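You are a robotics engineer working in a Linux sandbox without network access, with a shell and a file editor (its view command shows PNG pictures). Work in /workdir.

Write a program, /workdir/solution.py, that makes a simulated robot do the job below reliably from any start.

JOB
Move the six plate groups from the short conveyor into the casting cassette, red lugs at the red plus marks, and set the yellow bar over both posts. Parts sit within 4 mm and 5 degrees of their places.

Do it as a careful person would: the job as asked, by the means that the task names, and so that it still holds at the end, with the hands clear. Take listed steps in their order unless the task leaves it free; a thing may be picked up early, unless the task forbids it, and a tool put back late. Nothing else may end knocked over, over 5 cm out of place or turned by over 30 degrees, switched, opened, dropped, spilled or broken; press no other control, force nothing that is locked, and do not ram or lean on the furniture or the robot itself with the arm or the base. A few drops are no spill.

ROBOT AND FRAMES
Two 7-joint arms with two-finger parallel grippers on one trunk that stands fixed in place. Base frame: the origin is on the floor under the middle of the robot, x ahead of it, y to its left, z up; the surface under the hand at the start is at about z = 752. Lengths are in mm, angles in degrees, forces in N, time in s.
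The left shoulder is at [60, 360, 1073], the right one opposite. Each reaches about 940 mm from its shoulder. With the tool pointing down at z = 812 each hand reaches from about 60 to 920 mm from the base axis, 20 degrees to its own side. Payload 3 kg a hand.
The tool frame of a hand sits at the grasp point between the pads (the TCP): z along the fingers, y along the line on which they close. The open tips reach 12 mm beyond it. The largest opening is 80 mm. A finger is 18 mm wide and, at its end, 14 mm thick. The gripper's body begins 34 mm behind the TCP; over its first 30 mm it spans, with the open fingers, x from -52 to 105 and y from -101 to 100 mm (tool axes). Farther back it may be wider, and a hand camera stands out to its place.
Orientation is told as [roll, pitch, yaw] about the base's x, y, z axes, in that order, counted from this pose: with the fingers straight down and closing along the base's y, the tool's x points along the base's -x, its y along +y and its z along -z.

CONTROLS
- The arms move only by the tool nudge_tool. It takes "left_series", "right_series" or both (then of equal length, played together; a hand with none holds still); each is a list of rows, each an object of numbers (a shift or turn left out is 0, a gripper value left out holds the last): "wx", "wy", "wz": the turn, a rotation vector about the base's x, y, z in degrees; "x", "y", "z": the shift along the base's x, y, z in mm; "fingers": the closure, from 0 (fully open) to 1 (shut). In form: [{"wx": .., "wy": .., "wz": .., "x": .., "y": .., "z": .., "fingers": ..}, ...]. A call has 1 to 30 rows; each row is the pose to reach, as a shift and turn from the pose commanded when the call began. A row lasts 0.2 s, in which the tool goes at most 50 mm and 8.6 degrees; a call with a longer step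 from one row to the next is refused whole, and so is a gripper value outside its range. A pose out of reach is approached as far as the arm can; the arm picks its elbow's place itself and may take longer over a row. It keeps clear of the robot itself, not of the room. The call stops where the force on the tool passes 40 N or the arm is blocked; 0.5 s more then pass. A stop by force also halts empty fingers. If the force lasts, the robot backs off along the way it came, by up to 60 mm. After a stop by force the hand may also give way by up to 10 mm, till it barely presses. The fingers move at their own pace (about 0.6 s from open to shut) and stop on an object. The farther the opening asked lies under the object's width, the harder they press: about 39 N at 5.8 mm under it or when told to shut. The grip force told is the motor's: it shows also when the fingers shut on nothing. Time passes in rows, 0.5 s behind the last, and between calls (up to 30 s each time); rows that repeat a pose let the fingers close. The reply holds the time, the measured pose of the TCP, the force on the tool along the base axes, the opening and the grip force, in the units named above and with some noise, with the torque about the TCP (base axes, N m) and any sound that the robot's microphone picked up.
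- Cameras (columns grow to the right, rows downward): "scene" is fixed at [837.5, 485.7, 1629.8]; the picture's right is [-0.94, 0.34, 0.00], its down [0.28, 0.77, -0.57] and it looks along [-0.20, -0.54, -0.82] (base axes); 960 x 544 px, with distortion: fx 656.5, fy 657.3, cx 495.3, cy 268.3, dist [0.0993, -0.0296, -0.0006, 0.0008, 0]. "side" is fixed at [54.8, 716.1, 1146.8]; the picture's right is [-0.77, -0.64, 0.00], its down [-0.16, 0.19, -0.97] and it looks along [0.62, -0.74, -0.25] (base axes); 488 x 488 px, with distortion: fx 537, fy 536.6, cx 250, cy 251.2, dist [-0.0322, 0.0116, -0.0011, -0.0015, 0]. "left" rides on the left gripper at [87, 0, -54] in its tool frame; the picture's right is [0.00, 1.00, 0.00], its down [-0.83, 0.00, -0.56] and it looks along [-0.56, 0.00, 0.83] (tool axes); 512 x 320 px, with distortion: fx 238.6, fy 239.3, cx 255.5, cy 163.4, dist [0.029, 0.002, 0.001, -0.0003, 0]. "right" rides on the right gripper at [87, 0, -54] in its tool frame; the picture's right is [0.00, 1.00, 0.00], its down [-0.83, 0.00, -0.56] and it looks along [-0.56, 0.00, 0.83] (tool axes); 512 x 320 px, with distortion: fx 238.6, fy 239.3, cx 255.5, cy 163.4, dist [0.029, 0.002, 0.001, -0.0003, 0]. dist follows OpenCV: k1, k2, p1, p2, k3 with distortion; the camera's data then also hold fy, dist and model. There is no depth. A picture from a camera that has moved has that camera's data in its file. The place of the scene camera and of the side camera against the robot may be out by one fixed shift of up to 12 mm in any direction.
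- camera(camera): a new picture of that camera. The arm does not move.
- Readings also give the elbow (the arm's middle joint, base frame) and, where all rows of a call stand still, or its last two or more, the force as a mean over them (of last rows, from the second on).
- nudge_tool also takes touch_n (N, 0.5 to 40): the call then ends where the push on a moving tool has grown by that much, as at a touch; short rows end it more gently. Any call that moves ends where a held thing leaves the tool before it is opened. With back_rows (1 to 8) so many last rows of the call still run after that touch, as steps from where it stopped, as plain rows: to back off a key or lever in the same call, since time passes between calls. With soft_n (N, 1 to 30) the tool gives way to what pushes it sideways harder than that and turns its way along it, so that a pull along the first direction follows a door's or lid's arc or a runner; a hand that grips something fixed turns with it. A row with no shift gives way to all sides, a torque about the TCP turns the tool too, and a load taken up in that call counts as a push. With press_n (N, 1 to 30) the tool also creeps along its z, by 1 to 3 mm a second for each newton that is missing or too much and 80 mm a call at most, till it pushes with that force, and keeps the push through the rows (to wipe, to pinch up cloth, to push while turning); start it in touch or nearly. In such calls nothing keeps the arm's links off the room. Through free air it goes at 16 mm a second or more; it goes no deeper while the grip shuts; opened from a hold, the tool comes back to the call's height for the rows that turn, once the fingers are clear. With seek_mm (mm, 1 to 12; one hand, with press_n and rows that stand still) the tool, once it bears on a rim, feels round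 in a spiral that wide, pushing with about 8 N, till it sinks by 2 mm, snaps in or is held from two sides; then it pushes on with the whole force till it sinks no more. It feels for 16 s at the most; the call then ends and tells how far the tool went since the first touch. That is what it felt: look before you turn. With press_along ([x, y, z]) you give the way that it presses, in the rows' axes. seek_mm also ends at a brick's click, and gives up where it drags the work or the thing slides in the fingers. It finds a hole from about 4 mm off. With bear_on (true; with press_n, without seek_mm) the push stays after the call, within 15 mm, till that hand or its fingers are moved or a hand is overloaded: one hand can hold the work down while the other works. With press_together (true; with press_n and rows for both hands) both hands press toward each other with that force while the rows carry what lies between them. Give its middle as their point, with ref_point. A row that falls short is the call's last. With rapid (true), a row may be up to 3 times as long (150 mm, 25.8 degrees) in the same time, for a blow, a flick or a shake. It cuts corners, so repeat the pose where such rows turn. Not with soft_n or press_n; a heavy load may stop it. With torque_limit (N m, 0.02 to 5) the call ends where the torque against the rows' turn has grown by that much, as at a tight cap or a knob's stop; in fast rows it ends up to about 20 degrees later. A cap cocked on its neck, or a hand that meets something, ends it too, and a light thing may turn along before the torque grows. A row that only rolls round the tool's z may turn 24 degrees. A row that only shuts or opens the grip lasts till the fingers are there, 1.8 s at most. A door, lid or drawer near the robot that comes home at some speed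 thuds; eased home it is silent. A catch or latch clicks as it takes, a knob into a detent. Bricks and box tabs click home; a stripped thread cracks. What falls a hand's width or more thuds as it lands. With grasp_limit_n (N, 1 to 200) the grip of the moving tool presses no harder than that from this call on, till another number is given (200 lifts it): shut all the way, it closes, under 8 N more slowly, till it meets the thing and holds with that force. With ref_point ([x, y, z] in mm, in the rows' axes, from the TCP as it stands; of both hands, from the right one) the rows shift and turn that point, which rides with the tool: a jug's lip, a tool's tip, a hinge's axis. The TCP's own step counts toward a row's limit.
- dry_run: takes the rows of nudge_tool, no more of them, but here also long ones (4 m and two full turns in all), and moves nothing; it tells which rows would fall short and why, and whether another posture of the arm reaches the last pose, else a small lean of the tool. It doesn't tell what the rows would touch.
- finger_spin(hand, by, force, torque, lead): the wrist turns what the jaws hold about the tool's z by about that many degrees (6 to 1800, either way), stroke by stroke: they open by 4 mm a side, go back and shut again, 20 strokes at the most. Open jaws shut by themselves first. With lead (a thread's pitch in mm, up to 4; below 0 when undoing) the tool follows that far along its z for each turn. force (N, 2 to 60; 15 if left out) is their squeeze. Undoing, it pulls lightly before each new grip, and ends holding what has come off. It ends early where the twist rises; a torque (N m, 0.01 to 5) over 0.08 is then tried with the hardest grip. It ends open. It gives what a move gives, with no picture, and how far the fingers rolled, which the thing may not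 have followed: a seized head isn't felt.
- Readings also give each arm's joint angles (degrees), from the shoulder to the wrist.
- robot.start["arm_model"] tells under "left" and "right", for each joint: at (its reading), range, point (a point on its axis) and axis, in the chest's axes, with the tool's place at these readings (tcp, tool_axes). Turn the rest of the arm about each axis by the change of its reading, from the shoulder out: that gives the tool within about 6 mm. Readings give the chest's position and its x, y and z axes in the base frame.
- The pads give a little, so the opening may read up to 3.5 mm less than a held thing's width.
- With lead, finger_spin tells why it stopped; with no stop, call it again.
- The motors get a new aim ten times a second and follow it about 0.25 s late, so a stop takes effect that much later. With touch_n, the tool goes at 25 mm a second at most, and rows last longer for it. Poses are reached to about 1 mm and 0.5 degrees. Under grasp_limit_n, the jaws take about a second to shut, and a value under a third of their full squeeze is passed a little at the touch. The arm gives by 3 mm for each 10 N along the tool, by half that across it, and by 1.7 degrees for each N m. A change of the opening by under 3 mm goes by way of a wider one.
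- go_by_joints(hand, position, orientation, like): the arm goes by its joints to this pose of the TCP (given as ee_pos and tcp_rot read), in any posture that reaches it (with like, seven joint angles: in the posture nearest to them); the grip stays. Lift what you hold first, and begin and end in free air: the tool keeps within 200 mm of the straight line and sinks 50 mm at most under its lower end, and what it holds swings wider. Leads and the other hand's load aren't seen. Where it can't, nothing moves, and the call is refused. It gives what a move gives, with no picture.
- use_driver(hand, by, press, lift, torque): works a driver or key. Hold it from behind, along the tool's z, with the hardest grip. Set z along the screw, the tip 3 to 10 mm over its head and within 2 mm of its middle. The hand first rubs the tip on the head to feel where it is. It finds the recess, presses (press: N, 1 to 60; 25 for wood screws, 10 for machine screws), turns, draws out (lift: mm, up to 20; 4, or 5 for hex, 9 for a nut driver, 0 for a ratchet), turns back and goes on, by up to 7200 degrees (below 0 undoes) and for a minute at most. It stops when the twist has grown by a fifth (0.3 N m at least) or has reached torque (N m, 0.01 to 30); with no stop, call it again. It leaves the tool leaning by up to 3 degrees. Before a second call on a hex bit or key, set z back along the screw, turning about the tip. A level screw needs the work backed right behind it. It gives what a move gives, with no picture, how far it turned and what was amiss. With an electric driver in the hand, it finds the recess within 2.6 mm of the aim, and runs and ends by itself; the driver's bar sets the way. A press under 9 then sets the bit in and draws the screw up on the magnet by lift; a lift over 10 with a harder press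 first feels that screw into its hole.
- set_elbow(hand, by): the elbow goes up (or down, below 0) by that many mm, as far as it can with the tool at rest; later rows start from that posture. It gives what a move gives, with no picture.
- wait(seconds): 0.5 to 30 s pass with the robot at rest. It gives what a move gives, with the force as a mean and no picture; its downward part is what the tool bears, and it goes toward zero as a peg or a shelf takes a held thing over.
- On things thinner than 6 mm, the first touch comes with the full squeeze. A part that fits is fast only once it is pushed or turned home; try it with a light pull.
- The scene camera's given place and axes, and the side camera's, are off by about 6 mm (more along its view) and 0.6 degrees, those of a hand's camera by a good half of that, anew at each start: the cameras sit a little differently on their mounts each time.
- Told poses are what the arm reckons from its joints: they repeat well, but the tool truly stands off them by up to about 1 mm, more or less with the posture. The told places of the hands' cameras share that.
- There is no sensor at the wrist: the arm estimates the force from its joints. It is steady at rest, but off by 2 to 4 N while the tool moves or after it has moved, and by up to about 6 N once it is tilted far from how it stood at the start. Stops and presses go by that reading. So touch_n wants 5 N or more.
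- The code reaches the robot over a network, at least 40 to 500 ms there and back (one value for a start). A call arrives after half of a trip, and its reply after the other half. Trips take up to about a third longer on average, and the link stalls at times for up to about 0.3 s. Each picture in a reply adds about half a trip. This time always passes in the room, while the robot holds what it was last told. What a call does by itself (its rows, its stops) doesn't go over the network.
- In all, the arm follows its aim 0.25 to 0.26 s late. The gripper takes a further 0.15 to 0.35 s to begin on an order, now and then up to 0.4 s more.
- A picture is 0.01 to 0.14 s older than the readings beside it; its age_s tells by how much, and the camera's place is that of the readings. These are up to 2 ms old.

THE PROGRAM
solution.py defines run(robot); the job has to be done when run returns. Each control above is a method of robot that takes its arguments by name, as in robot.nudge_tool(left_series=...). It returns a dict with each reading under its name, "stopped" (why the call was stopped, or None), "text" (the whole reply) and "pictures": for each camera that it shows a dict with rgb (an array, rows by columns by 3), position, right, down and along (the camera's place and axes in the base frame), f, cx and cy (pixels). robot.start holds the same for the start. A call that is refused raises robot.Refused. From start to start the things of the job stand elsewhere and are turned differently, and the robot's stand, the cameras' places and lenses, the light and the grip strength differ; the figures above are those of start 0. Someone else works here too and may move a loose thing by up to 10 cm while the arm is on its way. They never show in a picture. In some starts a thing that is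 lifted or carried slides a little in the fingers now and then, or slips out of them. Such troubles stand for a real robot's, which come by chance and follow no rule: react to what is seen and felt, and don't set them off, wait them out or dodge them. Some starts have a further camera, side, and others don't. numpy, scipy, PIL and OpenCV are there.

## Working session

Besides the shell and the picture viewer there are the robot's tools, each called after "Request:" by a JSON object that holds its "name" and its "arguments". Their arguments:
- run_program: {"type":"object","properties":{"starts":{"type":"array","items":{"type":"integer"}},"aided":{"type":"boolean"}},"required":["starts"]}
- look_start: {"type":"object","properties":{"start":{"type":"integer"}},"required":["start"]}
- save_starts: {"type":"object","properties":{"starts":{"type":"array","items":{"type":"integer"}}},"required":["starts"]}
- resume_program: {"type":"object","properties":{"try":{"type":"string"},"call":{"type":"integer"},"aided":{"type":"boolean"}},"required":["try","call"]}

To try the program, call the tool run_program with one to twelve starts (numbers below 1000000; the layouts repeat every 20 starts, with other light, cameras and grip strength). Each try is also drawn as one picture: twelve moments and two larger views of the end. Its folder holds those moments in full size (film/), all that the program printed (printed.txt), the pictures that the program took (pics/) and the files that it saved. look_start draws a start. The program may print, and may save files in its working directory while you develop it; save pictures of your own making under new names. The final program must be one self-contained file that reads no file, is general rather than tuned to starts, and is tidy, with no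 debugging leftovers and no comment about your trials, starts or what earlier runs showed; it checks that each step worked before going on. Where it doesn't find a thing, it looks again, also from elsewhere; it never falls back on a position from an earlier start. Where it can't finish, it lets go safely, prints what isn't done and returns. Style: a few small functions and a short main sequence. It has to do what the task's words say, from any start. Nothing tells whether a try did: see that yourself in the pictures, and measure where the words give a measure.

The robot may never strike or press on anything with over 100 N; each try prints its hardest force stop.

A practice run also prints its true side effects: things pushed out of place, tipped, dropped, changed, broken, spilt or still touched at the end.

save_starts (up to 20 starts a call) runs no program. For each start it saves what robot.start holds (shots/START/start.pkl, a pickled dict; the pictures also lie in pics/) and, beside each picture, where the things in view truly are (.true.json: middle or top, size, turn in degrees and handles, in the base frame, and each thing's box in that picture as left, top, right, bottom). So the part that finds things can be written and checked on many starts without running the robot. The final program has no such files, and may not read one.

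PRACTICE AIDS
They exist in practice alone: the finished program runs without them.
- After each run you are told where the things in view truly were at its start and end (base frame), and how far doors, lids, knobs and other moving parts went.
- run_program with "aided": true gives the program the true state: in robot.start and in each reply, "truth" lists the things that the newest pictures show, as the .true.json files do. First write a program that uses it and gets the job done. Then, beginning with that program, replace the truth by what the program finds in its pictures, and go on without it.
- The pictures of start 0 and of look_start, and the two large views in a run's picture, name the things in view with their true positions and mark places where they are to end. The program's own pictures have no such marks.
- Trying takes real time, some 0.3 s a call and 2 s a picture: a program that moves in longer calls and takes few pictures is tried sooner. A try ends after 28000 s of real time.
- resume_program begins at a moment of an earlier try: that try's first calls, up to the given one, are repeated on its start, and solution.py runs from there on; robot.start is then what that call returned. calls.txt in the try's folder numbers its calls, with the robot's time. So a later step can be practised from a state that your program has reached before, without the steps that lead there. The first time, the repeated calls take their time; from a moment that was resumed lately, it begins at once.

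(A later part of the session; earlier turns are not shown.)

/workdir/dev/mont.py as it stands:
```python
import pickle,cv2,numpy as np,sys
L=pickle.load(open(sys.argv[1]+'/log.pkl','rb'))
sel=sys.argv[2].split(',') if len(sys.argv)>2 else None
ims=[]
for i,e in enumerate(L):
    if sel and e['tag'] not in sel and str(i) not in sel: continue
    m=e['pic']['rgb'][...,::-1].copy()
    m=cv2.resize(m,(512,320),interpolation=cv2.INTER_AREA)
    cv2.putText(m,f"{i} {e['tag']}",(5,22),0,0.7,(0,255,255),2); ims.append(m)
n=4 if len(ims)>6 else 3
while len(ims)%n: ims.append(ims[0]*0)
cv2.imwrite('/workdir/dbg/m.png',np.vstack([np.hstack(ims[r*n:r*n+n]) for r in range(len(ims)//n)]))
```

```bash
cd /workdir; cut -c1-260 runs/007_start4/printed.txt | sed -n '9,34p'; echo ...; grep -n -B8 -A6 'SLID' runs/007_start4/printed.txt | cut -c1-260;  python3 dev/mont.py runs/007_start4 lost,slid,end
```

```text
left [430.0, 170.0, 1270.0, 0.0, 10.0, 0.0] err [-0.1, -0.3, 0.1, 0.2, -0.1, 0.0] F [-0.3, -0.6, 1.4] M [0.09, -0.07, 0.07] gap 80.1 0.0 j4,7 [107.0, 14.9] t 3.2  
right [430.0, -170.0, 1270.0, 0.0, 10.0, 0.0] err [-0.6, -0.4, -0.3, -0.2, -0.3, 0.0] F [0.0, 0.8, 1.0] M [-0.04, -0.12, 0.03] gap 80.1 0.0 j4,7 [107.6, 21.5] t 5.3  
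left [400.0, 520.0, 1180.0, 0.0, 0.0, 0.0] err [-0.3, 0.7, 0.2, -0.1, -0.1, 0.0] F [-0.1, -0.2, -2.1] M [-0.02, -0.27, -0.01] gap 80.1 0.0 j4,7 [134.9, -25.8] t 9.1  
right [670.0, -400.0, 1000.0, 0.0, 0.0, 0.0] err [-0.1, 0.0, -0.7, 0.0, 0.1, 0.0] F [0.4, 1.1, -0.9] M [-0.23, 0.01, 0.07] gap 60.1 0.0 j4,7 [109.9, -3.7] t 12.2  
right [715.0, -400.0, 926.5, 0.0, 0.0, 0.0] err [0.2, -0.2, 0.0, -0.1, 0.1, 0.0] F [-0.1, 1.3, 0.3] M [-0.26, 0.01, 0.04] gap 60.1 0.1 j4,7 [101.8, -3.4] t 14.1  
right [715.0, -400.0, 926.5, 0.0, 0.0, 0.0] err [0.2, -0.3, 0.1, -0.2, 0.0, -0.1] F [0.9, -1.6, 1.6] M [-0.29, 0.07, 0.09] gap 38.0 23.0 j4,7 [101.9, -3.3] t 16.2  
      truth ('red-', (715.0, -399.0, 874.0), 0.0, 0)
right [615.0, -400.0, 1056.5, 0.0, 0.0, 0.0] err [-0.2, 0.4, -1.1, 0.1, 0.1, -0.1] F [0.2, 0.0, -11.0] M [-0.11, 0.11, 0.02] gap 38.0 22.5 j4,7 [118.0, -4.1] t 19.1  
      truth ('red-', (615.0, -399.0, 1002.0), 0.0, 0)
right [525.0, -350.0, 1056.5, 0.0, 0.0, 0.0] err [-0.1, 0.1, -0.2, 0.1, 0.1, -0.1] F [0.6, -0.2, -12.1] M [-0.01, 0.03, -0.01] gap 38.0 23.4 j4,7 [135.6, 0.7] t 21.1  
      truth ('red-', (524.0, -349.0, 1003.0), 0.0, 0)
right [525.0, -350.0, 1056.5, 0.0, 0.0, 180.0] err [0.3, -0.6, 0.0, -0.2, 0.0, -83.1] F [1.1, -0.4, 0.0] M [-0.09, 0.12, 0.09] gap 0.0 18.1 j4,7 [135.6, -94.2] t 24.5 stopped in row 15 (right hand): the held thing left the tool; the commanded pose is now th {'
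      truth ('red-', (523.0, -351.0, 877.0), 62.0, 0)
!!! LOST {'name': 'red-tipped plate group', 'centre': [523.0, -351.0, 877.0], 'size': [118.0, 38.0, 151.0], 'yaw': 62.0, 'tilt': 0, 'foot_top_z': [802.0, 953.0]}
right [525.3, -350.6, 1100.0, -0.2, 0.0, 96.9] err [-0.8, 0.1, 0.2, 0.0, 0.0, 0.0] F [0.3, 0.1, -0.1] M [0.01, 0.0, 0.02] gap 60.3 0.0 j4,7 [131.4, -94.0] t 26.0  
right [670.0, -300.0, 1000.0, 0.0, 0.0, 0.0] err [-0.1, 0.2, 0.3, 0.0, 0.0, 0.0] F [-0.5, -1.2, 0.9] M [0.02, -0.13, 0.1] gap 60.3 0.1 j4,7 [109.4, 4.8] t 29.6  
right [715.0, -300.0, 926.5, 0.0, 0.0, 0.0] err [-0.4, 0.2, 0.0, 0.0, 0.0, 0.0] F [-1.3, -0.2, 0.6] M [-0.08, -0.12, 0.09] gap 60.3 0.0 j4,7 [101.7, 3.9] t 31.5  
right [715.0, -300.0, 926.5, 0.0, 0.0, 0.0] err [-0.5, 0.0, 0.4, -0.2, 0.0, 0.0] F [-0.4, -2.5, 0.3] M [-0.25, -0.07, 0.09] gap 38.0 23.2 j4,7 [101.7, 4.0] t 33.3  
      truth ('red-', (715.0, -299.0, 874.0), 0.0, 0)
right [615.0, -300.0, 1056.5, 0.0, 0.0, 0.0] err [-0.5, 0.8, 0.1, 0.1, -0.3, 0.0] F [3.1, -0.4, -10.2] M [0.05, -0.1, -0.11] gap 38.0 23.0 j4,7 [117.9, 6.2] t 36.2  
      truth ('red-', (616.0, -298.0, 1003.0), 0.0, 2)
      truth ('red-', (519.0, -349.0, 878.0), 64.0, 3)
right [525.0, -350.0, 1056.5, 0.0, 0.0, 0.0] err [0.0, 0.8, -0.2, 0.0, 0.1, 0.0] F [-0.5, -0.5, -11.3] M [0.0, 0.08, 0.0] gap 38.0 23.1 j4,7 [135.5, 2.5] t 38.2  {'heard': 'thud, thud'}
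      truth ('red-', (527.0, -349.0, 1002.0), 0.0, 2)
      truth ('red-', (-190.0, -448.0, 78.0), 125.0, 83)
      truth ('hold', (378.0, -172.0, 766.0), -87.0, 0)
...
122-left [615.0, -29.0, 1056.5, 0.0, 0.0, -180.0] err [-0.6, -0.8, -0.3, 0.2, 0.0, 0.0] F [-0.7, -2.4, -13.1] M [0.28, -0.05, -0.09] gap 38.0 22.5 j4,7 [86.8, -127.0] t 184.4  
123-      truth ('red-', (617.0, -30.0, 1002.0), 180.0, 3)
124-left [525.0, 50.0, 1056.5, 0.0, 0.0, -180.0] err [-0.9, -0.7, 0.1, 0.2, 0.0, 0.0] F [-0.8, -3.2, -12.2] M [0.39, -0.07, 0.15] gap 38.0 23.3 j4,7 [117.2, -135.4] t 186.4  
125-      truth ('red-', (527.0, 49.0, 1003.0), 180.0, 3)
126-left [525.0, 50.0, 1056.5, 0.0, 0.0, 0.0] err [-0.5, -1.0, 0.1, 0.1, 0.0, -0.2] F [-0.1, 0.3, -13.0] M [0.1, 0.01, 0.15] gap 38.0 22.5 j4,7 [117.3, 37.0] t 191.7  
127-      truth ('red-', (522.0, 49.0, 1003.0), 0.0, 3)
128-left [525.0, 50.0, 953.5, 0.0, 0.0, 0.0] err [-0.3, -0.7, -0.2, 0.1, 0.0, -0.2] F [-0.6, -1.3, -10.1] M [0.28, -0.02, -0.17] gap 38.0 23.4 j4,7 [123.2, 47.0] t 193.7  
129-      truth ('red-', (522.0, 49.0, 899.0), 0.0, 3)
130:!!! SLID {'name': 'red-tipped plate group', 'centre': [522.0, 49.0, 899.0], 'size': [118.0, 38.0, 151.0], 'yaw': 0.0, 'tilt': 3, 'foot_top_z': [821.0, 977.0]} (np.float64(525.0), np.float64(50.0), 900.5)
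131-left [525.0, 50.0, 874.5, 0.0, 0.0, 0.0] err [0.2, -0.3, 52.6, 0.2, -0.1, -0.2] F [-2.2, -1.4, -11.5] M [0.19, -0.19, 0.1] gap 38.0 22.5 j4,7 [123.8, 49.3] t 196.0 stopped in row 9 (left hand): the force on the tool changed by as much as was asked; the c 
132-      truth ('red-', (520.0, 50.0, 874.0), 0.0, 5)
133-left [525.2, 49.7, 927.1, 0.2, -0.1, -0.2] err [-0.7, -0.4, 1.2, -0.1, 0.0, 0.5] F [-1.4, -1.0, 0.3] M [0.27, -0.14, -0.22] gap 49.9 0.1 j4,7 [123.8, 49.7] t 197.6  
134-      truth ('red-', (536.0, 50.0, 847.0), 0.0, 29)
135-left [525.2, 49.7, 1000.0, 0.2, -0.1, -0.2] err [-0.9, -0.6, 1.5, -0.1, 0.0, 0.5] F [-1.5, -2.0, -1.4] M [0.15, -0.19, -0.27] gap 49.9 0.2 j4,7 [121.2, 42.4] t 199.1  
136-left [400.0, 520.0, 1180.0, 0.0, 0.0, 0.0] err [-0.6, -0.4, 0.8, 0.1, 0.2, 0.1] F [-0.1, -1.3, -1.2] M [0.1, -0.17, -0.18] gap 49.9 0.1 j4,7 [134.7, -29.5] t 203.5  
```

View /workdir/dbg/m.png

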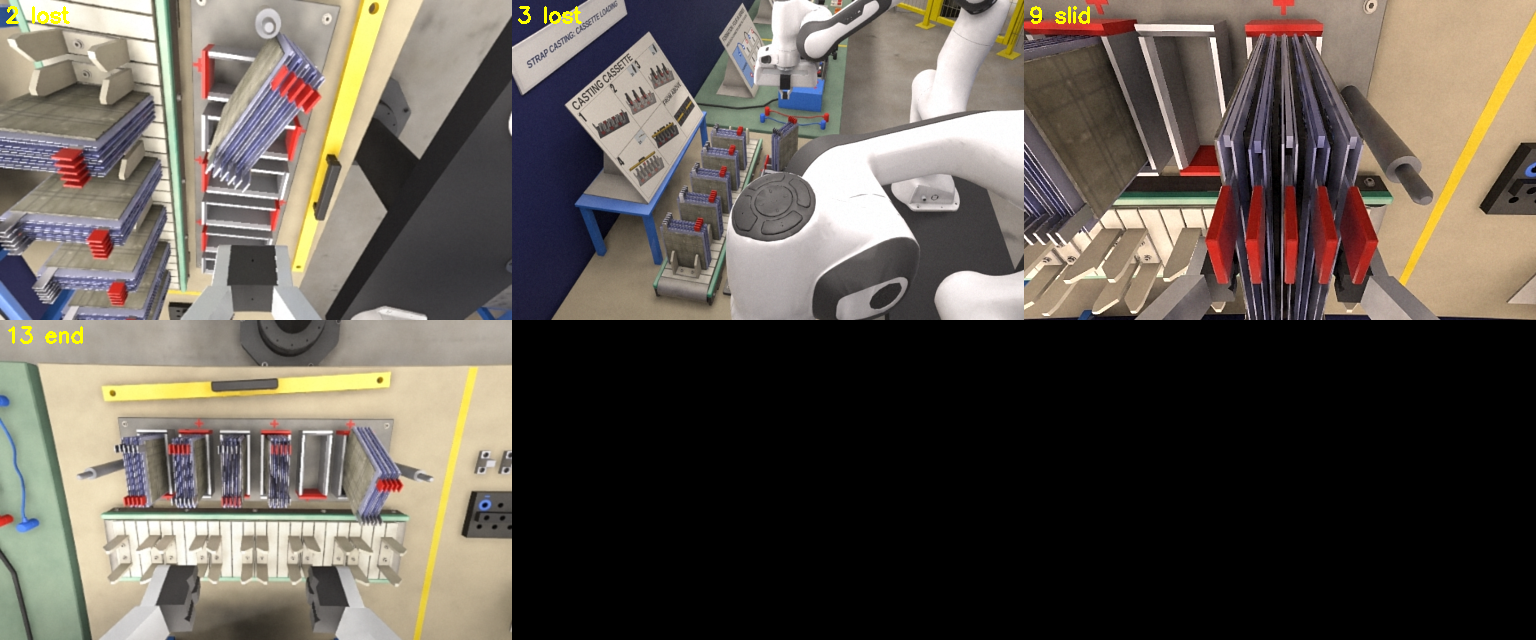

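```bash
cd /workdir; ls; ls dev runs; cat dev/lib.py; cat dev/m2.py
```

```text
dbg
dev
pics
runs
shots
solution.py
start0
dev:
fix0.npy
lib.py
m1.py
m2.py
m3.py
mont.py
probe2_head.py
probe3.py
probe_head.py

runs:
002_start12
003_start0
004_start0
005_start0
006_start0
006_start12
007_start1
007_start12
007_start2
007_start3
007_start4
007_start5
007_start6
007_start7
import pickle, cv2, numpy as np
from scipy.spatial.transform import Rotation as Rot
class Cam:
    def __init__(s, p, fix=None):
        s.p=p; s.rgb=p['rgb']
        R=np.array([p['right'],p['down'],p['along']],float).T
        u,_,vt=np.linalg.svd(R); s.R0=u@vt; s.t0=np.array(p['position'],float)
        s.K=np.array([[p['f'],0,p['cx']],[0,p['fy'],p['cy']],[0,0,1.]]); s.d=np.array(p['dist'],float)
        s.set(np.zeros(6) if fix is None else fix)
    def set(s,fix):
        s.t=s.t0+s.R0@fix[:3]; s.R=s.R0@Rot.from_rotvec(fix[3:6],degrees=True).as_matrix()
    def proj(s,P):
        c=(np.asarray(P,float)-s.t)@s.R; z=np.maximum(c[...,2],1e-3)
        x,y=c[...,0]/z,c[...,1]/z; r=np.minimum(x*x+y*y,9); k1,k2,p1,p2,k3=s.d
        g=1+r*(k1+r*(k2+r*k3))
        return np.stack([s.K[0,0]*(x*g+2*p1*x*y+p2*(r+2*x*x))+s.K[0,2], s.K[1,1]*(y*g+p1*(r+2*y*y)+2*p2*x*y)+s.K[1,2]],-1)
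    def ray(s,uv):
        n=cv2.undistortPoints(np.asarray(uv,float).reshape(-1,1,2),s.K,s.d).reshape(-1,2)
        return np.c_[n,np.ones(len(n))]@s.R.T
    def onz(s,uv,z):
        d=s.ray(uv); return s.t+d*((z-s.t[2])/d[:,2])[:,None]
    def plane(s,o,a,b,na,nb,res):
        A,B=np.meshgrid(np.arange(na)*res,np.arange(nb)*res)
        P=np.array(o,float)+A[...,None]*np.array(a,float)+B[...,None]*np.array(b,float)
        uv=s.proj(P).astype(np.float32)
        return cv2.remap(s.rgb,uv[...,0],uv[...,1],cv2.INTER_CUBIC)
def tri(cams,uvs):
    A=np.zeros((3,3));b=np.zeros(3)
    for c,uv in zip(cams,uvs):
        d=c.ray([uv])[0]; d/=np.linalg.norm(d); M=np.eye(3)-np.outer(d,d); A+=M; b+=M@c.t
    return np.linalg.solve(A,b)
def save(n,im): cv2.imwrite('/workdir/dbg/'+n+'.png',np.ascontiguousarray(im[...,::-1]) if im.ndim==3 else im)
def grid(im,o0,o1,res,step=20):
    im=im.copy()
    for v in range(int(np.ceil(o0/step))*step,int(o0+im.shape[1]*res),step):
        x=int(round((v-o0)/res)); im[::4,x]=(0,255,255); cv2.putText(im,str(v),(x+2,12),0,0.38,(0,255,0),1)
    for v in range(int(np.ceil(o1/step))*step,int(o1+im.shape[0]*res),step):
        y=int(round((v-o1)/res)); im[y,::4]=(0,255,255); cv2.putText(im,str(v),(2,y-2),0,0.38,(0,255,0),1)
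    return im
from lib import *
from scipy.optimize import least_squares
from scipy import ndimage as ni
L=pickle.load(open('/workdir/runs/004_start0/log.pkl','rb'))
C=[Cam(r['pictures'][h]) for h,r,s in L[:-1]]
def red(im):
    f=im.astype(np.float32); return (f[...,0]-np.maximum(f[...,1],f[...,2]))/(f.sum(-1)/3+20)
res=0.5
T=np.zeros((49,49),np.float32); T[20:29,6:43]=1; T[6:43,20:29]=1; T=cv2.GaussianBlur(T,(0,0),2)
marks=np.array([(493+ (0 if i%2 else 164), -202+80*i,752.) for i in range(6)])
obs=[];tiles=[]
for i,c in enumerate(C):
    row=[]
    for k,m in enumerate(marks):
        im=c.plane(m-(24,24,0),(0,1,0),(1,0,0),97,97,res)
        s=cv2.matchTemplate(red(im),T,cv2.TM_CCOEFF_NORMED)
        y,x=np.unravel_index(s.argmax(),s.shape)
        if s.max()>0.85 and 0<x<48 and 0<y<48:
            dx=0.5*(s[y,x-1]-s[y,x+1])/(s[y,x-1]-2*s[y,x]+s[y,x+1]); dy=0.5*(s[y-1,x]-s[y+1,x])/(s[y-1,x]-2*s[y,x]+s[y+1,x])
            P=m+((y+dy-24)*res,(x+dx-24)*res,0)
            obs.append((i,k,c.proj(P)))
            print(i,k,P.round(1),round(float(s.max()),2))
def resid(v):
    for c in C: c.set(v[:6])
    cx,cy,a,off,z,pitch=v[6:]
    R=Rot.from_euler('z',a,degrees=True).as_matrix()
    P=np.array([((-off if i%2 else off),(i-2.5)*pitch,0) for i in range(6)])@R.T+(cx,cy,z)
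    return np.concatenate([C[i].proj(P[k])-uv for i,k,uv in obs])
r=least_squares(resid,np.r_[np.zeros(6),575,-2,0,82,752,80],loss='soft_l1',f_scale=0.3)
print(r.x.round(2), np.abs(r.fun).mean())
for o,e in zip(obs,r.fun.reshape(-1,2)): print(o[0],o[1],e.round(2))
print(np.sqrt(np.diag(np.linalg.inv(r.jac.T@r.jac)))*0.3)
np.save('fix0.npy',r.x)
```

```bash
cd /workdir; cat dev/probe3.py; cat dev/mont.py; cat shots/0/pics/000_left.json; ls shots/0/pics; cat shots/0/pics/000_scene.true.json
```

```text
import pickle, numpy as np
from scipy.spatial.transform import Rotation as Rot
LOG=[]; SEEN={}
def rot(p): return Rot.from_euler('xyz', p[3:], degrees=True)
def note(r):
    for t in r.get('truth',[]):
        if 'plate group' in t['name'] or 'hold-down' in t['name']:
            key=(t['name'][:4],tuple(t['centre']),t['yaw'],t['tilt'])
            if key not in SEEN: SEEN[key]=1; print('      truth',key)
class Arm:
    def __init__(s, robot, name):
        s.robot,s.name,s.r=robot,name,robot.start; s.side=1 if name=='left' else -1
        s.aim=np.zeros(6); s.aim=s.pose()
    def get(s,k): return s.r[s.name+'_'+k]
    def pose(s):
        p=np.r_[s.get('ee_pos'),s.get('tcp_rot')]; p[5]=s.aim[5]+(p[5]-s.aim[5]+180)%360-180; return p
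    def send(s,poses,fingers=None,**kw):
        rows=[dict(zip(('x','y','z','wx','wy','wz'),map(float,np.r_[p[:3]-s.aim[:3],(rot(p)*rot(s.aim).inv()).as_rotvec(degrees=True)]))) for p in poses]
        if fingers is not None: rows[0]['fingers']=fingers
        s.r=s.robot.nudge_tool(**{s.name+'_series':rows},**kw); s.aim=poses[-1].copy()
        err=s.pose()-s.aim
        print(s.name,s.aim.round(1).tolist(),'err',err.round(1).tolist(),'F',s.get('contact_force'),'M',s.get('moment'),'gap',s.get('finger_gap'),s.get('finger_force'),'j4,7',s.get('joint angles')[3::3],'t',s.r['time_s'],(s.r['stopped'] or '')[:90],{k:v for k,v in s.r.items() if not k.startswith(('left_','right_','chest','stop')) and k not in('text','time_s','stopped','truth','pictures') and 'allow' not in k} or '')
        note(s.r)
        if s.r['stopped']: s.aim=s.pose()
        return not s.r['stopped']
    def move(s,*goals,step=45,gap=None,**kw):
        legs=[];a=s.aim
        for g in goals:
            g=np.array(g,float); L=max(np.linalg.norm(g[:3]-a[:3])/step,np.abs(g[3:]-a[3:]).sum()/8.2,1)
            w=np.convolve(np.ones(int(np.ceil(L))),np.ones(3)); legs.append([a+(g-a)*f for f in np.cumsum(w)/w.sum()]); a=g
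        rows=[]
        f=None if gap is None else 1-gap/80
        for leg in legs:
            if rows and len(rows)+len(leg)>29:
                if not s.send(rows,f,**kw): return False
                rows=[]
            rows+=leg
            while len(rows)>29:
                if not s.send(rows[:20],f,**kw): return False
                rows=rows[20:]
        return s.send(rows+rows[-1:],f,**kw)
    def grip(s,gap,**kw): return s.send([s.aim]*3,1-gap/80,**kw)
    def snap(s,tag,cam=None):
        r=s.robot.camera(camera=cam or s.name); note(r)
        LOG.append(dict(tag=tag,cam=cam or s.name,pic=r['pictures'][cam or s.name],truth=r.get('truth'),pose=s.pose(),gap=s.get('finger_gap'),hand=s.name)); return r.get('truth',[])
def wrap(a,lo): return (a-lo)%360+lo
def job(robot):
    A={n:Arm(robot,n) for n in('left','right')}
    note(robot.start)
    G=sorted([t for t in robot.start['truth'] if 'plate group' in t['name'] and abs(t['centre'][2]-873)<3],key=lambda t:t['centre'][1])
    cx=np.median([g['centre'][0] for g in G])-190; cy=np.median([g['centre'][1]-100*(i-2.5) for i,g in enumerate(G)])
    print('cassette',cx,cy)
    def park(a): a.move(np.r_[a.aim[:2],max(a.aim[2],1100),a.aim[3:]],(400,520*a.side,1180,0,0,0))
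    def near(a,name,p): return min([t for t in a.r['truth'] if name in t['name']],key=lambda t:np.linalg.norm(np.subtract(t['centre'],p)))
    for a in A.values(): a.move((430,170*a.side,1270,0,10,0))
    for a in A.values(): a.snap('survey')
    park(A['left'])
    cur=A['right']
    for i,g in sorted(enumerate(G),key=lambda e:abs(e[1]['yaw'])<45):
        a=A['left' if g['centre'][1]>-20 else 'right']
        if a is not cur: park(cur); cur=a
        h=128.5 if i in(0,5) else 122
        x,y,z=g['centre']; yaw=g['yaw']
        for attempt in range(2):
            for k in range(3):
                yaw=-a.side*wrap(-a.side*yaw,-100); d=np.array([np.cos(np.radians(yaw)),np.sin(np.radians(yaw))])
                a.move((x-45*d[0],y-45*d[1],1000,0,0,yaw),gap=60)
                g=near(a,'plate group',(x,y,z))
                moved=np.linalg.norm(np.subtract(g['centre'],(x,y,z)))
                x,y,z=g['centre']; yaw=g['yaw']
                if moved<3: break
                print('!!! MOVED',g); a.snap('moved','scene')
            yaw=-a.side*wrap(-a.side*yaw,-100)
            a.move((x,y,z-75+h,0,0,yaw),step=25)
            a.grip(0)
            px,py=cx,cy+80*(i-2.5); pyaw=0 if i%2 else -180*a.side
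            ok=a.move((x-20*d[0]*d[0],y,798+h+72,0,0,yaw),(cx+90,y,928+h,0,0,yaw),step=30) and a.move((px,py,928+h,0,0,yaw),step=30) and a.move((px,py,928+h,0,0,pyaw),(px,py,825+h,0,0,pyaw),step=30)
            g=near(a,'plate group',a.aim[:3]-(0,0,50))
            if ok and a.get('finger_gap')>30: break
            print('!!! LOST',g)
            a.snap('lost'); a.snap('lost','scene'); a.move(np.r_[a.aim[:2],1100,a.aim[3:]],gap=60)
            g=near(a,'plate group',(x,y,z))
            if g['tilt']>5: return
            x,y,z=g['centre']; yaw=g['yaw']
        else: return
        if g['tilt']>1 or np.abs(np.subtract(g['centre'],(px,py,825+75.5))).max()>2: print('!!! SLID',g,(px,py,900.5)); a.snap('slid')
        a.move((px,py,746+h,0,0,pyaw),step=5,touch_n=9)
        a.grip(50); a.move(np.r_[a.aim[:2],1000,a.aim[3:]])
    def bar(a):
        return [t for t in a.r['truth'] if 'hold-down' in t['name']][0]
    b=[t for t in robot.start['truth'] if 'hold-down' in t['name']][0]
    a=A['left' if (b['centre'][1]+cy)>0 else 'right']
    if a is not cur: park(cur); cur=a
    a.move((cx-60,b['centre'][1],1100,0,20,0)); a.snap('bar'); b=bar(a)
    x,y,z=b['centre']; yaw=b['yaw'] if a.side==1 else b['yaw']+180
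    phi=next(p for p in range(0,60) if 101*np.cos(np.radians(p))-34*np.sin(np.radians(p))<cx-x-59-7)
    print('phi',phi)
    if phi>36: return
    if phi:
        roll=phi*a.side
        a.move((x,y,960,roll,0,yaw),gap=44)
        a.move((x,y,786,roll,0,yaw),step=20)
        a.grip(0,grasp_limit_n=15)
        a.move((cx-170,y,787,roll,0,yaw),step=10)
        a.grip(44,grasp_limit_n=200); a.move((cx-170,y,960,roll,0,yaw))
        b=bar(a)
        x,y,z=b['centre']; yaw=b['yaw'] if a.side==1 else b['yaw']+180
    a.move((x,y,960,0,0,yaw),gap=44); a.move((x,y,784,0,0,yaw),step=25)
    a.grip(0); a.snap('barshut')
    fy=-90*a.side
    ok=a.move((x,y,985,0,0,yaw),(cx,cy,985,0,0,fy),(cx,cy,968,0,0,fy),step=25); a.snap('barheld')
    if not ok: print('!!! LOST bar'); a.snap('lost','scene'); return
    a.move((cx,cy,926,0,0,fy),step=3,touch_n=7)
    a.grip(44); a.move((cx,cy,1050,0,0,fy)); a.move((cx-20,cy,1200,0,20,0)); a.snap('end')
def run(robot):
    try: job(robot)
    finally: pickle.dump(LOG,open('log.pkl','wb'))
import pickle,cv2,numpy as np,sys
L=pickle.load(open(sys.argv[1]+'/log.pkl','rb'))
sel=sys.argv[2].split(',') if len(sys.argv)>2 else None
ims=[]
for i,e in enumerate(L):
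    if sel and e['tag'] not in sel and str(i) not in sel: continue
    m=e['pic']['rgb'][...,::-1].copy()
    m=cv2.resize(m,(512,320),interpolation=cv2.INTER_AREA)
    cv2.putText(m,f"{i} {e['tag']}",(5,22),0,0.7,(0,255,255),2); ims.append(m)
n=4 if len(ims)>6 else 3
while len(ims)%n: ims.append(ims[0]*0)
cv2.imwrite('/workdir/dbg/m.png',np.vstack([np.hstack(ims[r*n:r*n+n]) for r in range(len(ims)//n)]))
{"position": [519.1, 347.1, 1130.6], "right": [-0.0007, 1.0, 0.0014], "down": [0.8272, -0.0002, 0.562], "along": [0.562, 0.0016, -0.8272], "f": 238.6, "cx": 255.5, "cy": 163.4, "fy": 239.3, "dist": [0.029, 0.002, 0.001, -0.0003, 0], "model": "radial", "age_s": 0.047}000_left.json
000_left.png
000_left.true.json
000_right.json
000_right.png
000_right.true.json
000_scene.json
000_scene.png
000_scene.true.json
000_side.json
000_side.png
000_side.true.json
{"time_s": 0.0, "things": [{"name": "red-tipped plate group", "centre": [765.0, 250.0, 873.0], "size": [118.0, 38.0, 151.0], "yaw": 0.0, "tilt": 0, "foot_top_z": [798.0, 949.0], "box": [428, 411, 539, 512]}, {"name": "red-tipped plate group", "centre": [765.0, 150.0, 873.0], "size": [118.0, 38.0, 151.0], "yaw": 0.0, "tilt": 0, "foot_top_z": [798.0, 949.0], "box": [404, 336, 507, 436]}, {"name": "red-tipped plate group", "centre": [765.0, 50.0, 873.0], "size": [118.0, 38.0, 151.0], "yaw": 0.0, "tilt": 0, "foot_top_z": [798.0, 949.0], "box": [383, 270, 480, 370]}, {"name": "red-tipped plate group", "centre": [762.0, -49.0, 873.0], "size": [118.0, 38.0, 151.0], "yaw": 1.0, "tilt": 0, "foot_top_z": [798.0, 949.0], "box": [367, 212, 460, 305]}, {"name": "red-tipped plate group", "centre": [765.0, -150.0, 873.0], "size": [118.0, 38.0, 151.0], "yaw": 0.0, "tilt": 0, "foot_top_z": [798.0, 949.0], "box": [348, 161, 437, 259]}, {"name":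 "red-tipped plate group", "centre": [765.0, -250.0, 873.0], "size": [118.0, 38.0, 151.0], "yaw": 0.0, "tilt": 0, "foot_top_z": [798.0, 949.0], "box": [332, 114, 417, 213]}, {"name": "hold-down bar", "centre": [440.0, -13.0, 766.0], "size": [580.0, 28.0, 52.0], "yaw": -92.0, "tilt": 0, "foot_top_z": [740.0, 792.0], "box": [547, 145, 645, 317]}, {"name": "cell link", "centre": [575.0, 495.0, 751.0], "size": [50.0, 17.0, 23.0], "yaw": 0.0, "tilt": 0, "foot_top_z": [740.0, 763.0]}, {"name": "cell link", "centre": [575.0, 545.0, 751.0], "size": [50.0, 17.0, 23.0], "yaw": 0.0, "tilt": 0, "foot_top_z": [740.0, 763.0]}, {"name": "cell link", "centre": [575.0, 595.0, 751.0], "size": [50.0, 17.0, 23.0], "yaw": 0.0, "tilt": 0, "foot_top_z": [740.0, 763.0]}, {"name": "motorcycle battery cover", "centre": [695.0, 595.0, 753.0], "size": [209.0, 109.0, 26.0], "yaw": -90.0, "tilt": 0, "foot_top_z": [740.0, 766.0]}, {"name": "leaflet", "centre": [976.0, 0.0, 1073.0], "size": [420.0, 193.0, 265.0], "yaw": -90.0, "tilt": 0, "foot_top_z": [940.0, 1205.0], "box": [83, 23, 370, 512]}, {"name": "blue lead", "centre": [590.0, -522.0, 749.0], "corners": [[473.0, -520.0, 760.0], [707.0, -520.0, 760.0], [707.0, -520.0, 760.0], [473.0, -520.0, 760.0]], "top_z": 761.0, "box": [382, 74, 494, 104]}, {"name": "blue connector", "centre": [725.0, -520.0, 756.0], "size": [22.0, 22.0, 33.0], "yaw": 180.0, "tilt": 0, "foot_top_z": [740.0, 773.0], "box": [365, 96, 383, 116]}, {"name": "cell link", "centre": [575.0, 645.0, 751.0], "size": [50.0, 17.0, 23.0], "yaw": 0.0, "tilt": 0, "foot_top_z": [740.0, 763.0]}]}
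```

View /workdir/start0/pics/000_scene.png

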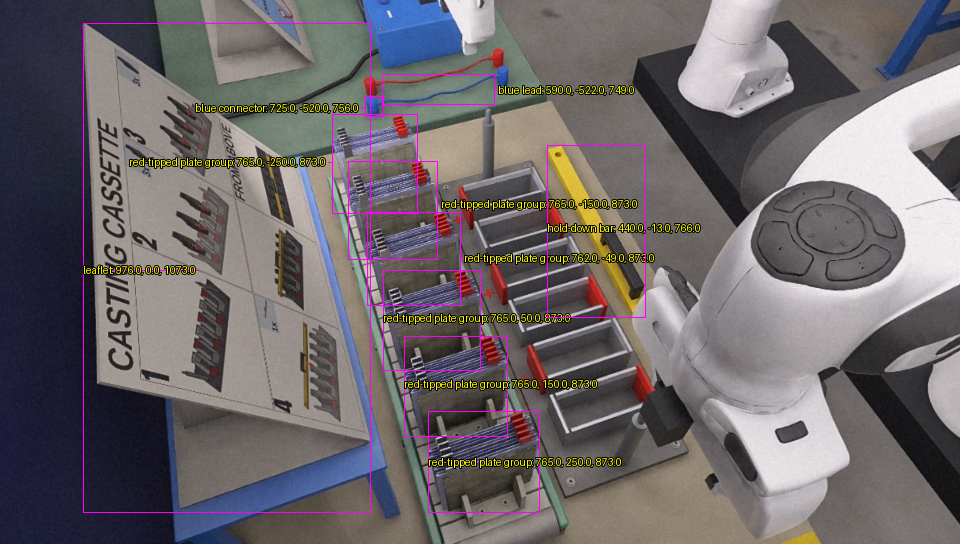

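```bash
cd /workdir; python - <<'E'
import pickle
L=pickle.load(open('runs/006_start0/log.pkl','rb'))
for i,e in enumerate(L): print(i,e['tag'],e['cam'],e['pose'].round(0),e['gap'])
E
python dev/mont.py runs/006_start0 survey,calib
```

```text
0 survey left [ 430.  170. 1270.   -0.   10.    0.] 79.9
1 survey right [ 430. -170. 1271.   -0.   10.    0.] 79.9
2 calib left [ 560.   60. 1150.    0.   20.    0.] 79.9
3 calib left [ 500.   60. 1000.   -0.    0.    0.] 79.9
4 calib left [ 665.   60. 1030.    0.   15.    0.] 79.9
5 calib left [ 575.  150. 1050.    0.    0.  -90.] 79.9
6 calib left [ 650.   60. 1010.   -0.    0. -180.] 79.9
7 calib right [ 560.  -60. 1150.    0.   20.    0.] 79.9
8 calib right [ 500.  -60. 1000.    0.    0.   -0.] 79.9
9 calib right [ 665.  -60. 1030.    0.   15.    0.] 79.9
10 calib right [ 575. -150. 1050.   -0.    0.   90.] 79.9
11 calib right [ 650.  -60. 1010.    0.    0.  180.] 79.9
12 pre right [ 720. -250. 1000.    0.   -0.    0.] 70.0
13 open right [ 765. -250.  926.    0.   -0.    0.] 70.0
14 shut right [ 765. -250.  927.    0.   -0.    0.] 38.0
15 held right [ 575. -200.  943.    0.    0.  180.] 38.0
16 placed right [ 575. -200. 1000.    0.   -0.  180.] 53.8
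17 pre right [ 719. -149. 1000.    0.    0.    0.] 70.0
18 open right [ 764. -150.  920.    0.    0.    0.] 70.0
19 shut right [ 764. -150.  920.    0.    0.    0.] 38.0
20 held right [ 574. -120.  937.   -0.    0.    0.] 38.0
21 placed right [ 574. -120. 1000.   -0.    0.    0.] 54.1
22 pre right [ 716.  -50. 1000.    0.    0.    1.] 70.0
23 open right [762. -50. 920.   0.   0.   1.] 70.0
24 shut right [762. -50. 920.   0.   0.   1.] 38.0
25 held right [575. -40. 937.   0.   0. 180.] 38.0
26 placed right [ 575.  -40. 1000.    0.    0.  180.] 54.1
27 pre left [ 720.   50. 1000.    0.   -0.    0.] 70.0
28 open left [764.  50. 920.   0.  -0.   0.] 70.0
29 shut left [765.  50. 920.   0.  -0.  -0.] 38.0
30 held left [575.  40. 936.   0.   0.   0.] 38.0
31 placed left [ 575.   40. 1000.    0.    0.    0.] 54.1
32 pre left [ 720.  150. 1000.    0.    0.    0.] 70.0
33 open left [766. 150. 920.   0.  -0.   0.] 70.0
34 shut left [765. 150. 920.   0.   0.  -0.] 38.0
35 held left [ 575.  119.  937.    0.   -0. -180.] 38.0
36 placed left [ 575.  119. 1000.    0.   -0. -180.] 54.1
37 pre left [ 720.  250. 1000.    0.   -0.    0.] 70.0
38 open left [765. 250. 926.   0.  -0.  -0.] 70.0
39 shut left [765. 250. 926.   0.   0.   0.] 38.0
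40 held left [575. 200. 942.  -0.   0.  -0.] 38.0
41 placed left [ 574.  199. 1000.   -0.    0.   -0.] 54.1
42 bar right [ 515.  -13. 1100.   -0.   20.    0.] 54.1
43 lean right [440. -13. 960. -32.  -0.  88.] 43.9
44 lean right [440. -13. 786. -32.  -0.  88.] 43.9
45 lean scene [440. -13. 786. -32.  -0.  88.] 43.9
46 lean right [440. -13. 786. -32.   0.  88.] 24.8
47 lean right [403. -14. 787. -32.   0.  88.] 24.4
48 bar right [ 495.  -13. 1100.    0.   20.    0.] 43.6
49 barpre right [404. -14. 850.  -0.   0.  88.] 43.6
50 baropen right [405. -14. 784.  -0.   0.  88.] 43.6
51 barshut right [405. -14. 784.  -0.   0.  88.] 17.8
52 barheld right [575.   0. 968.  -0.   0.  90.] 17.8
53 barheld scene [575.   0. 968.  -0.   0.  90.] 17.8
54 bardown right [575.   1. 954.  -0.   0.  90.] 17.8
55 end right [ 555.   -0. 1200.    0.   20.    0.] 43.9
56 end right [ 545. -121. 1050.    0.   10.    0.] 43.9
```

View /workdir/dbg/m.png

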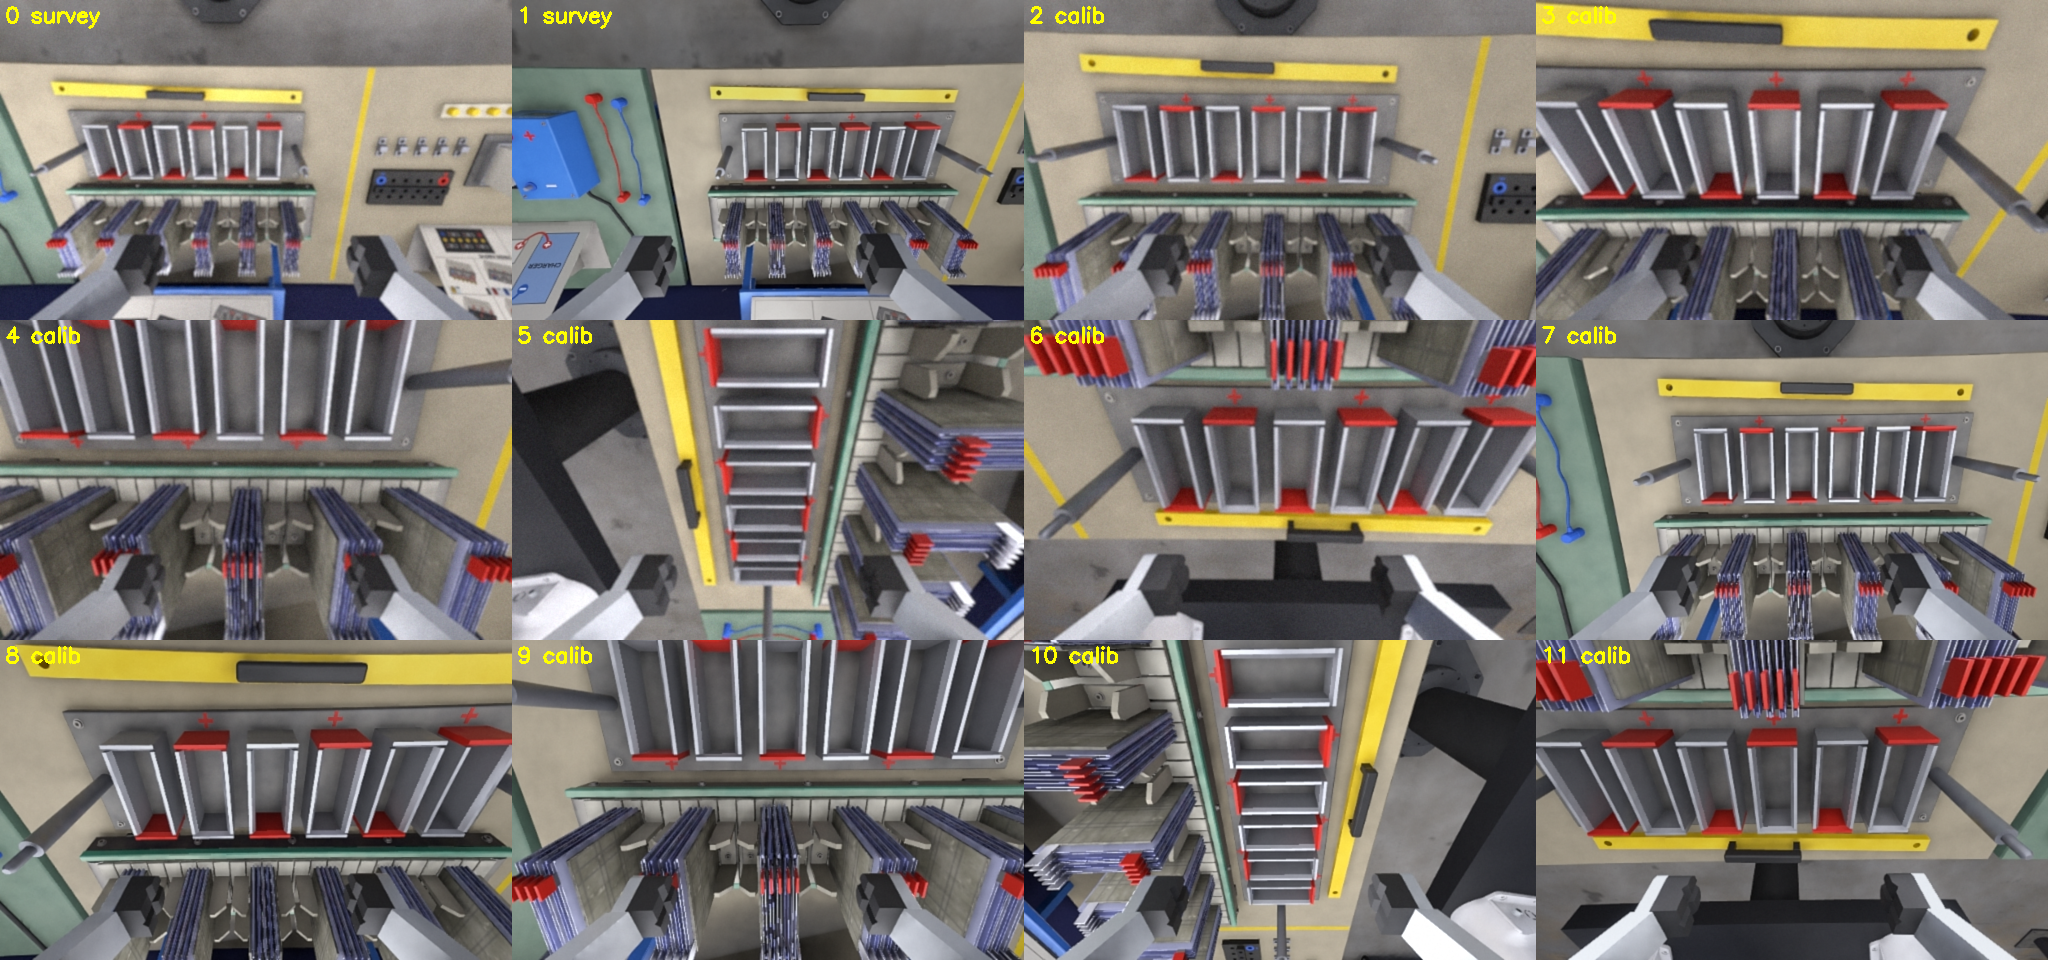

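```bash
cd /workdir; python dev/mont.py runs/006_start0 12,13,14,15,16,17,18,19,20,21,22,25,26,27,30,31
```

```text
(no output)
```

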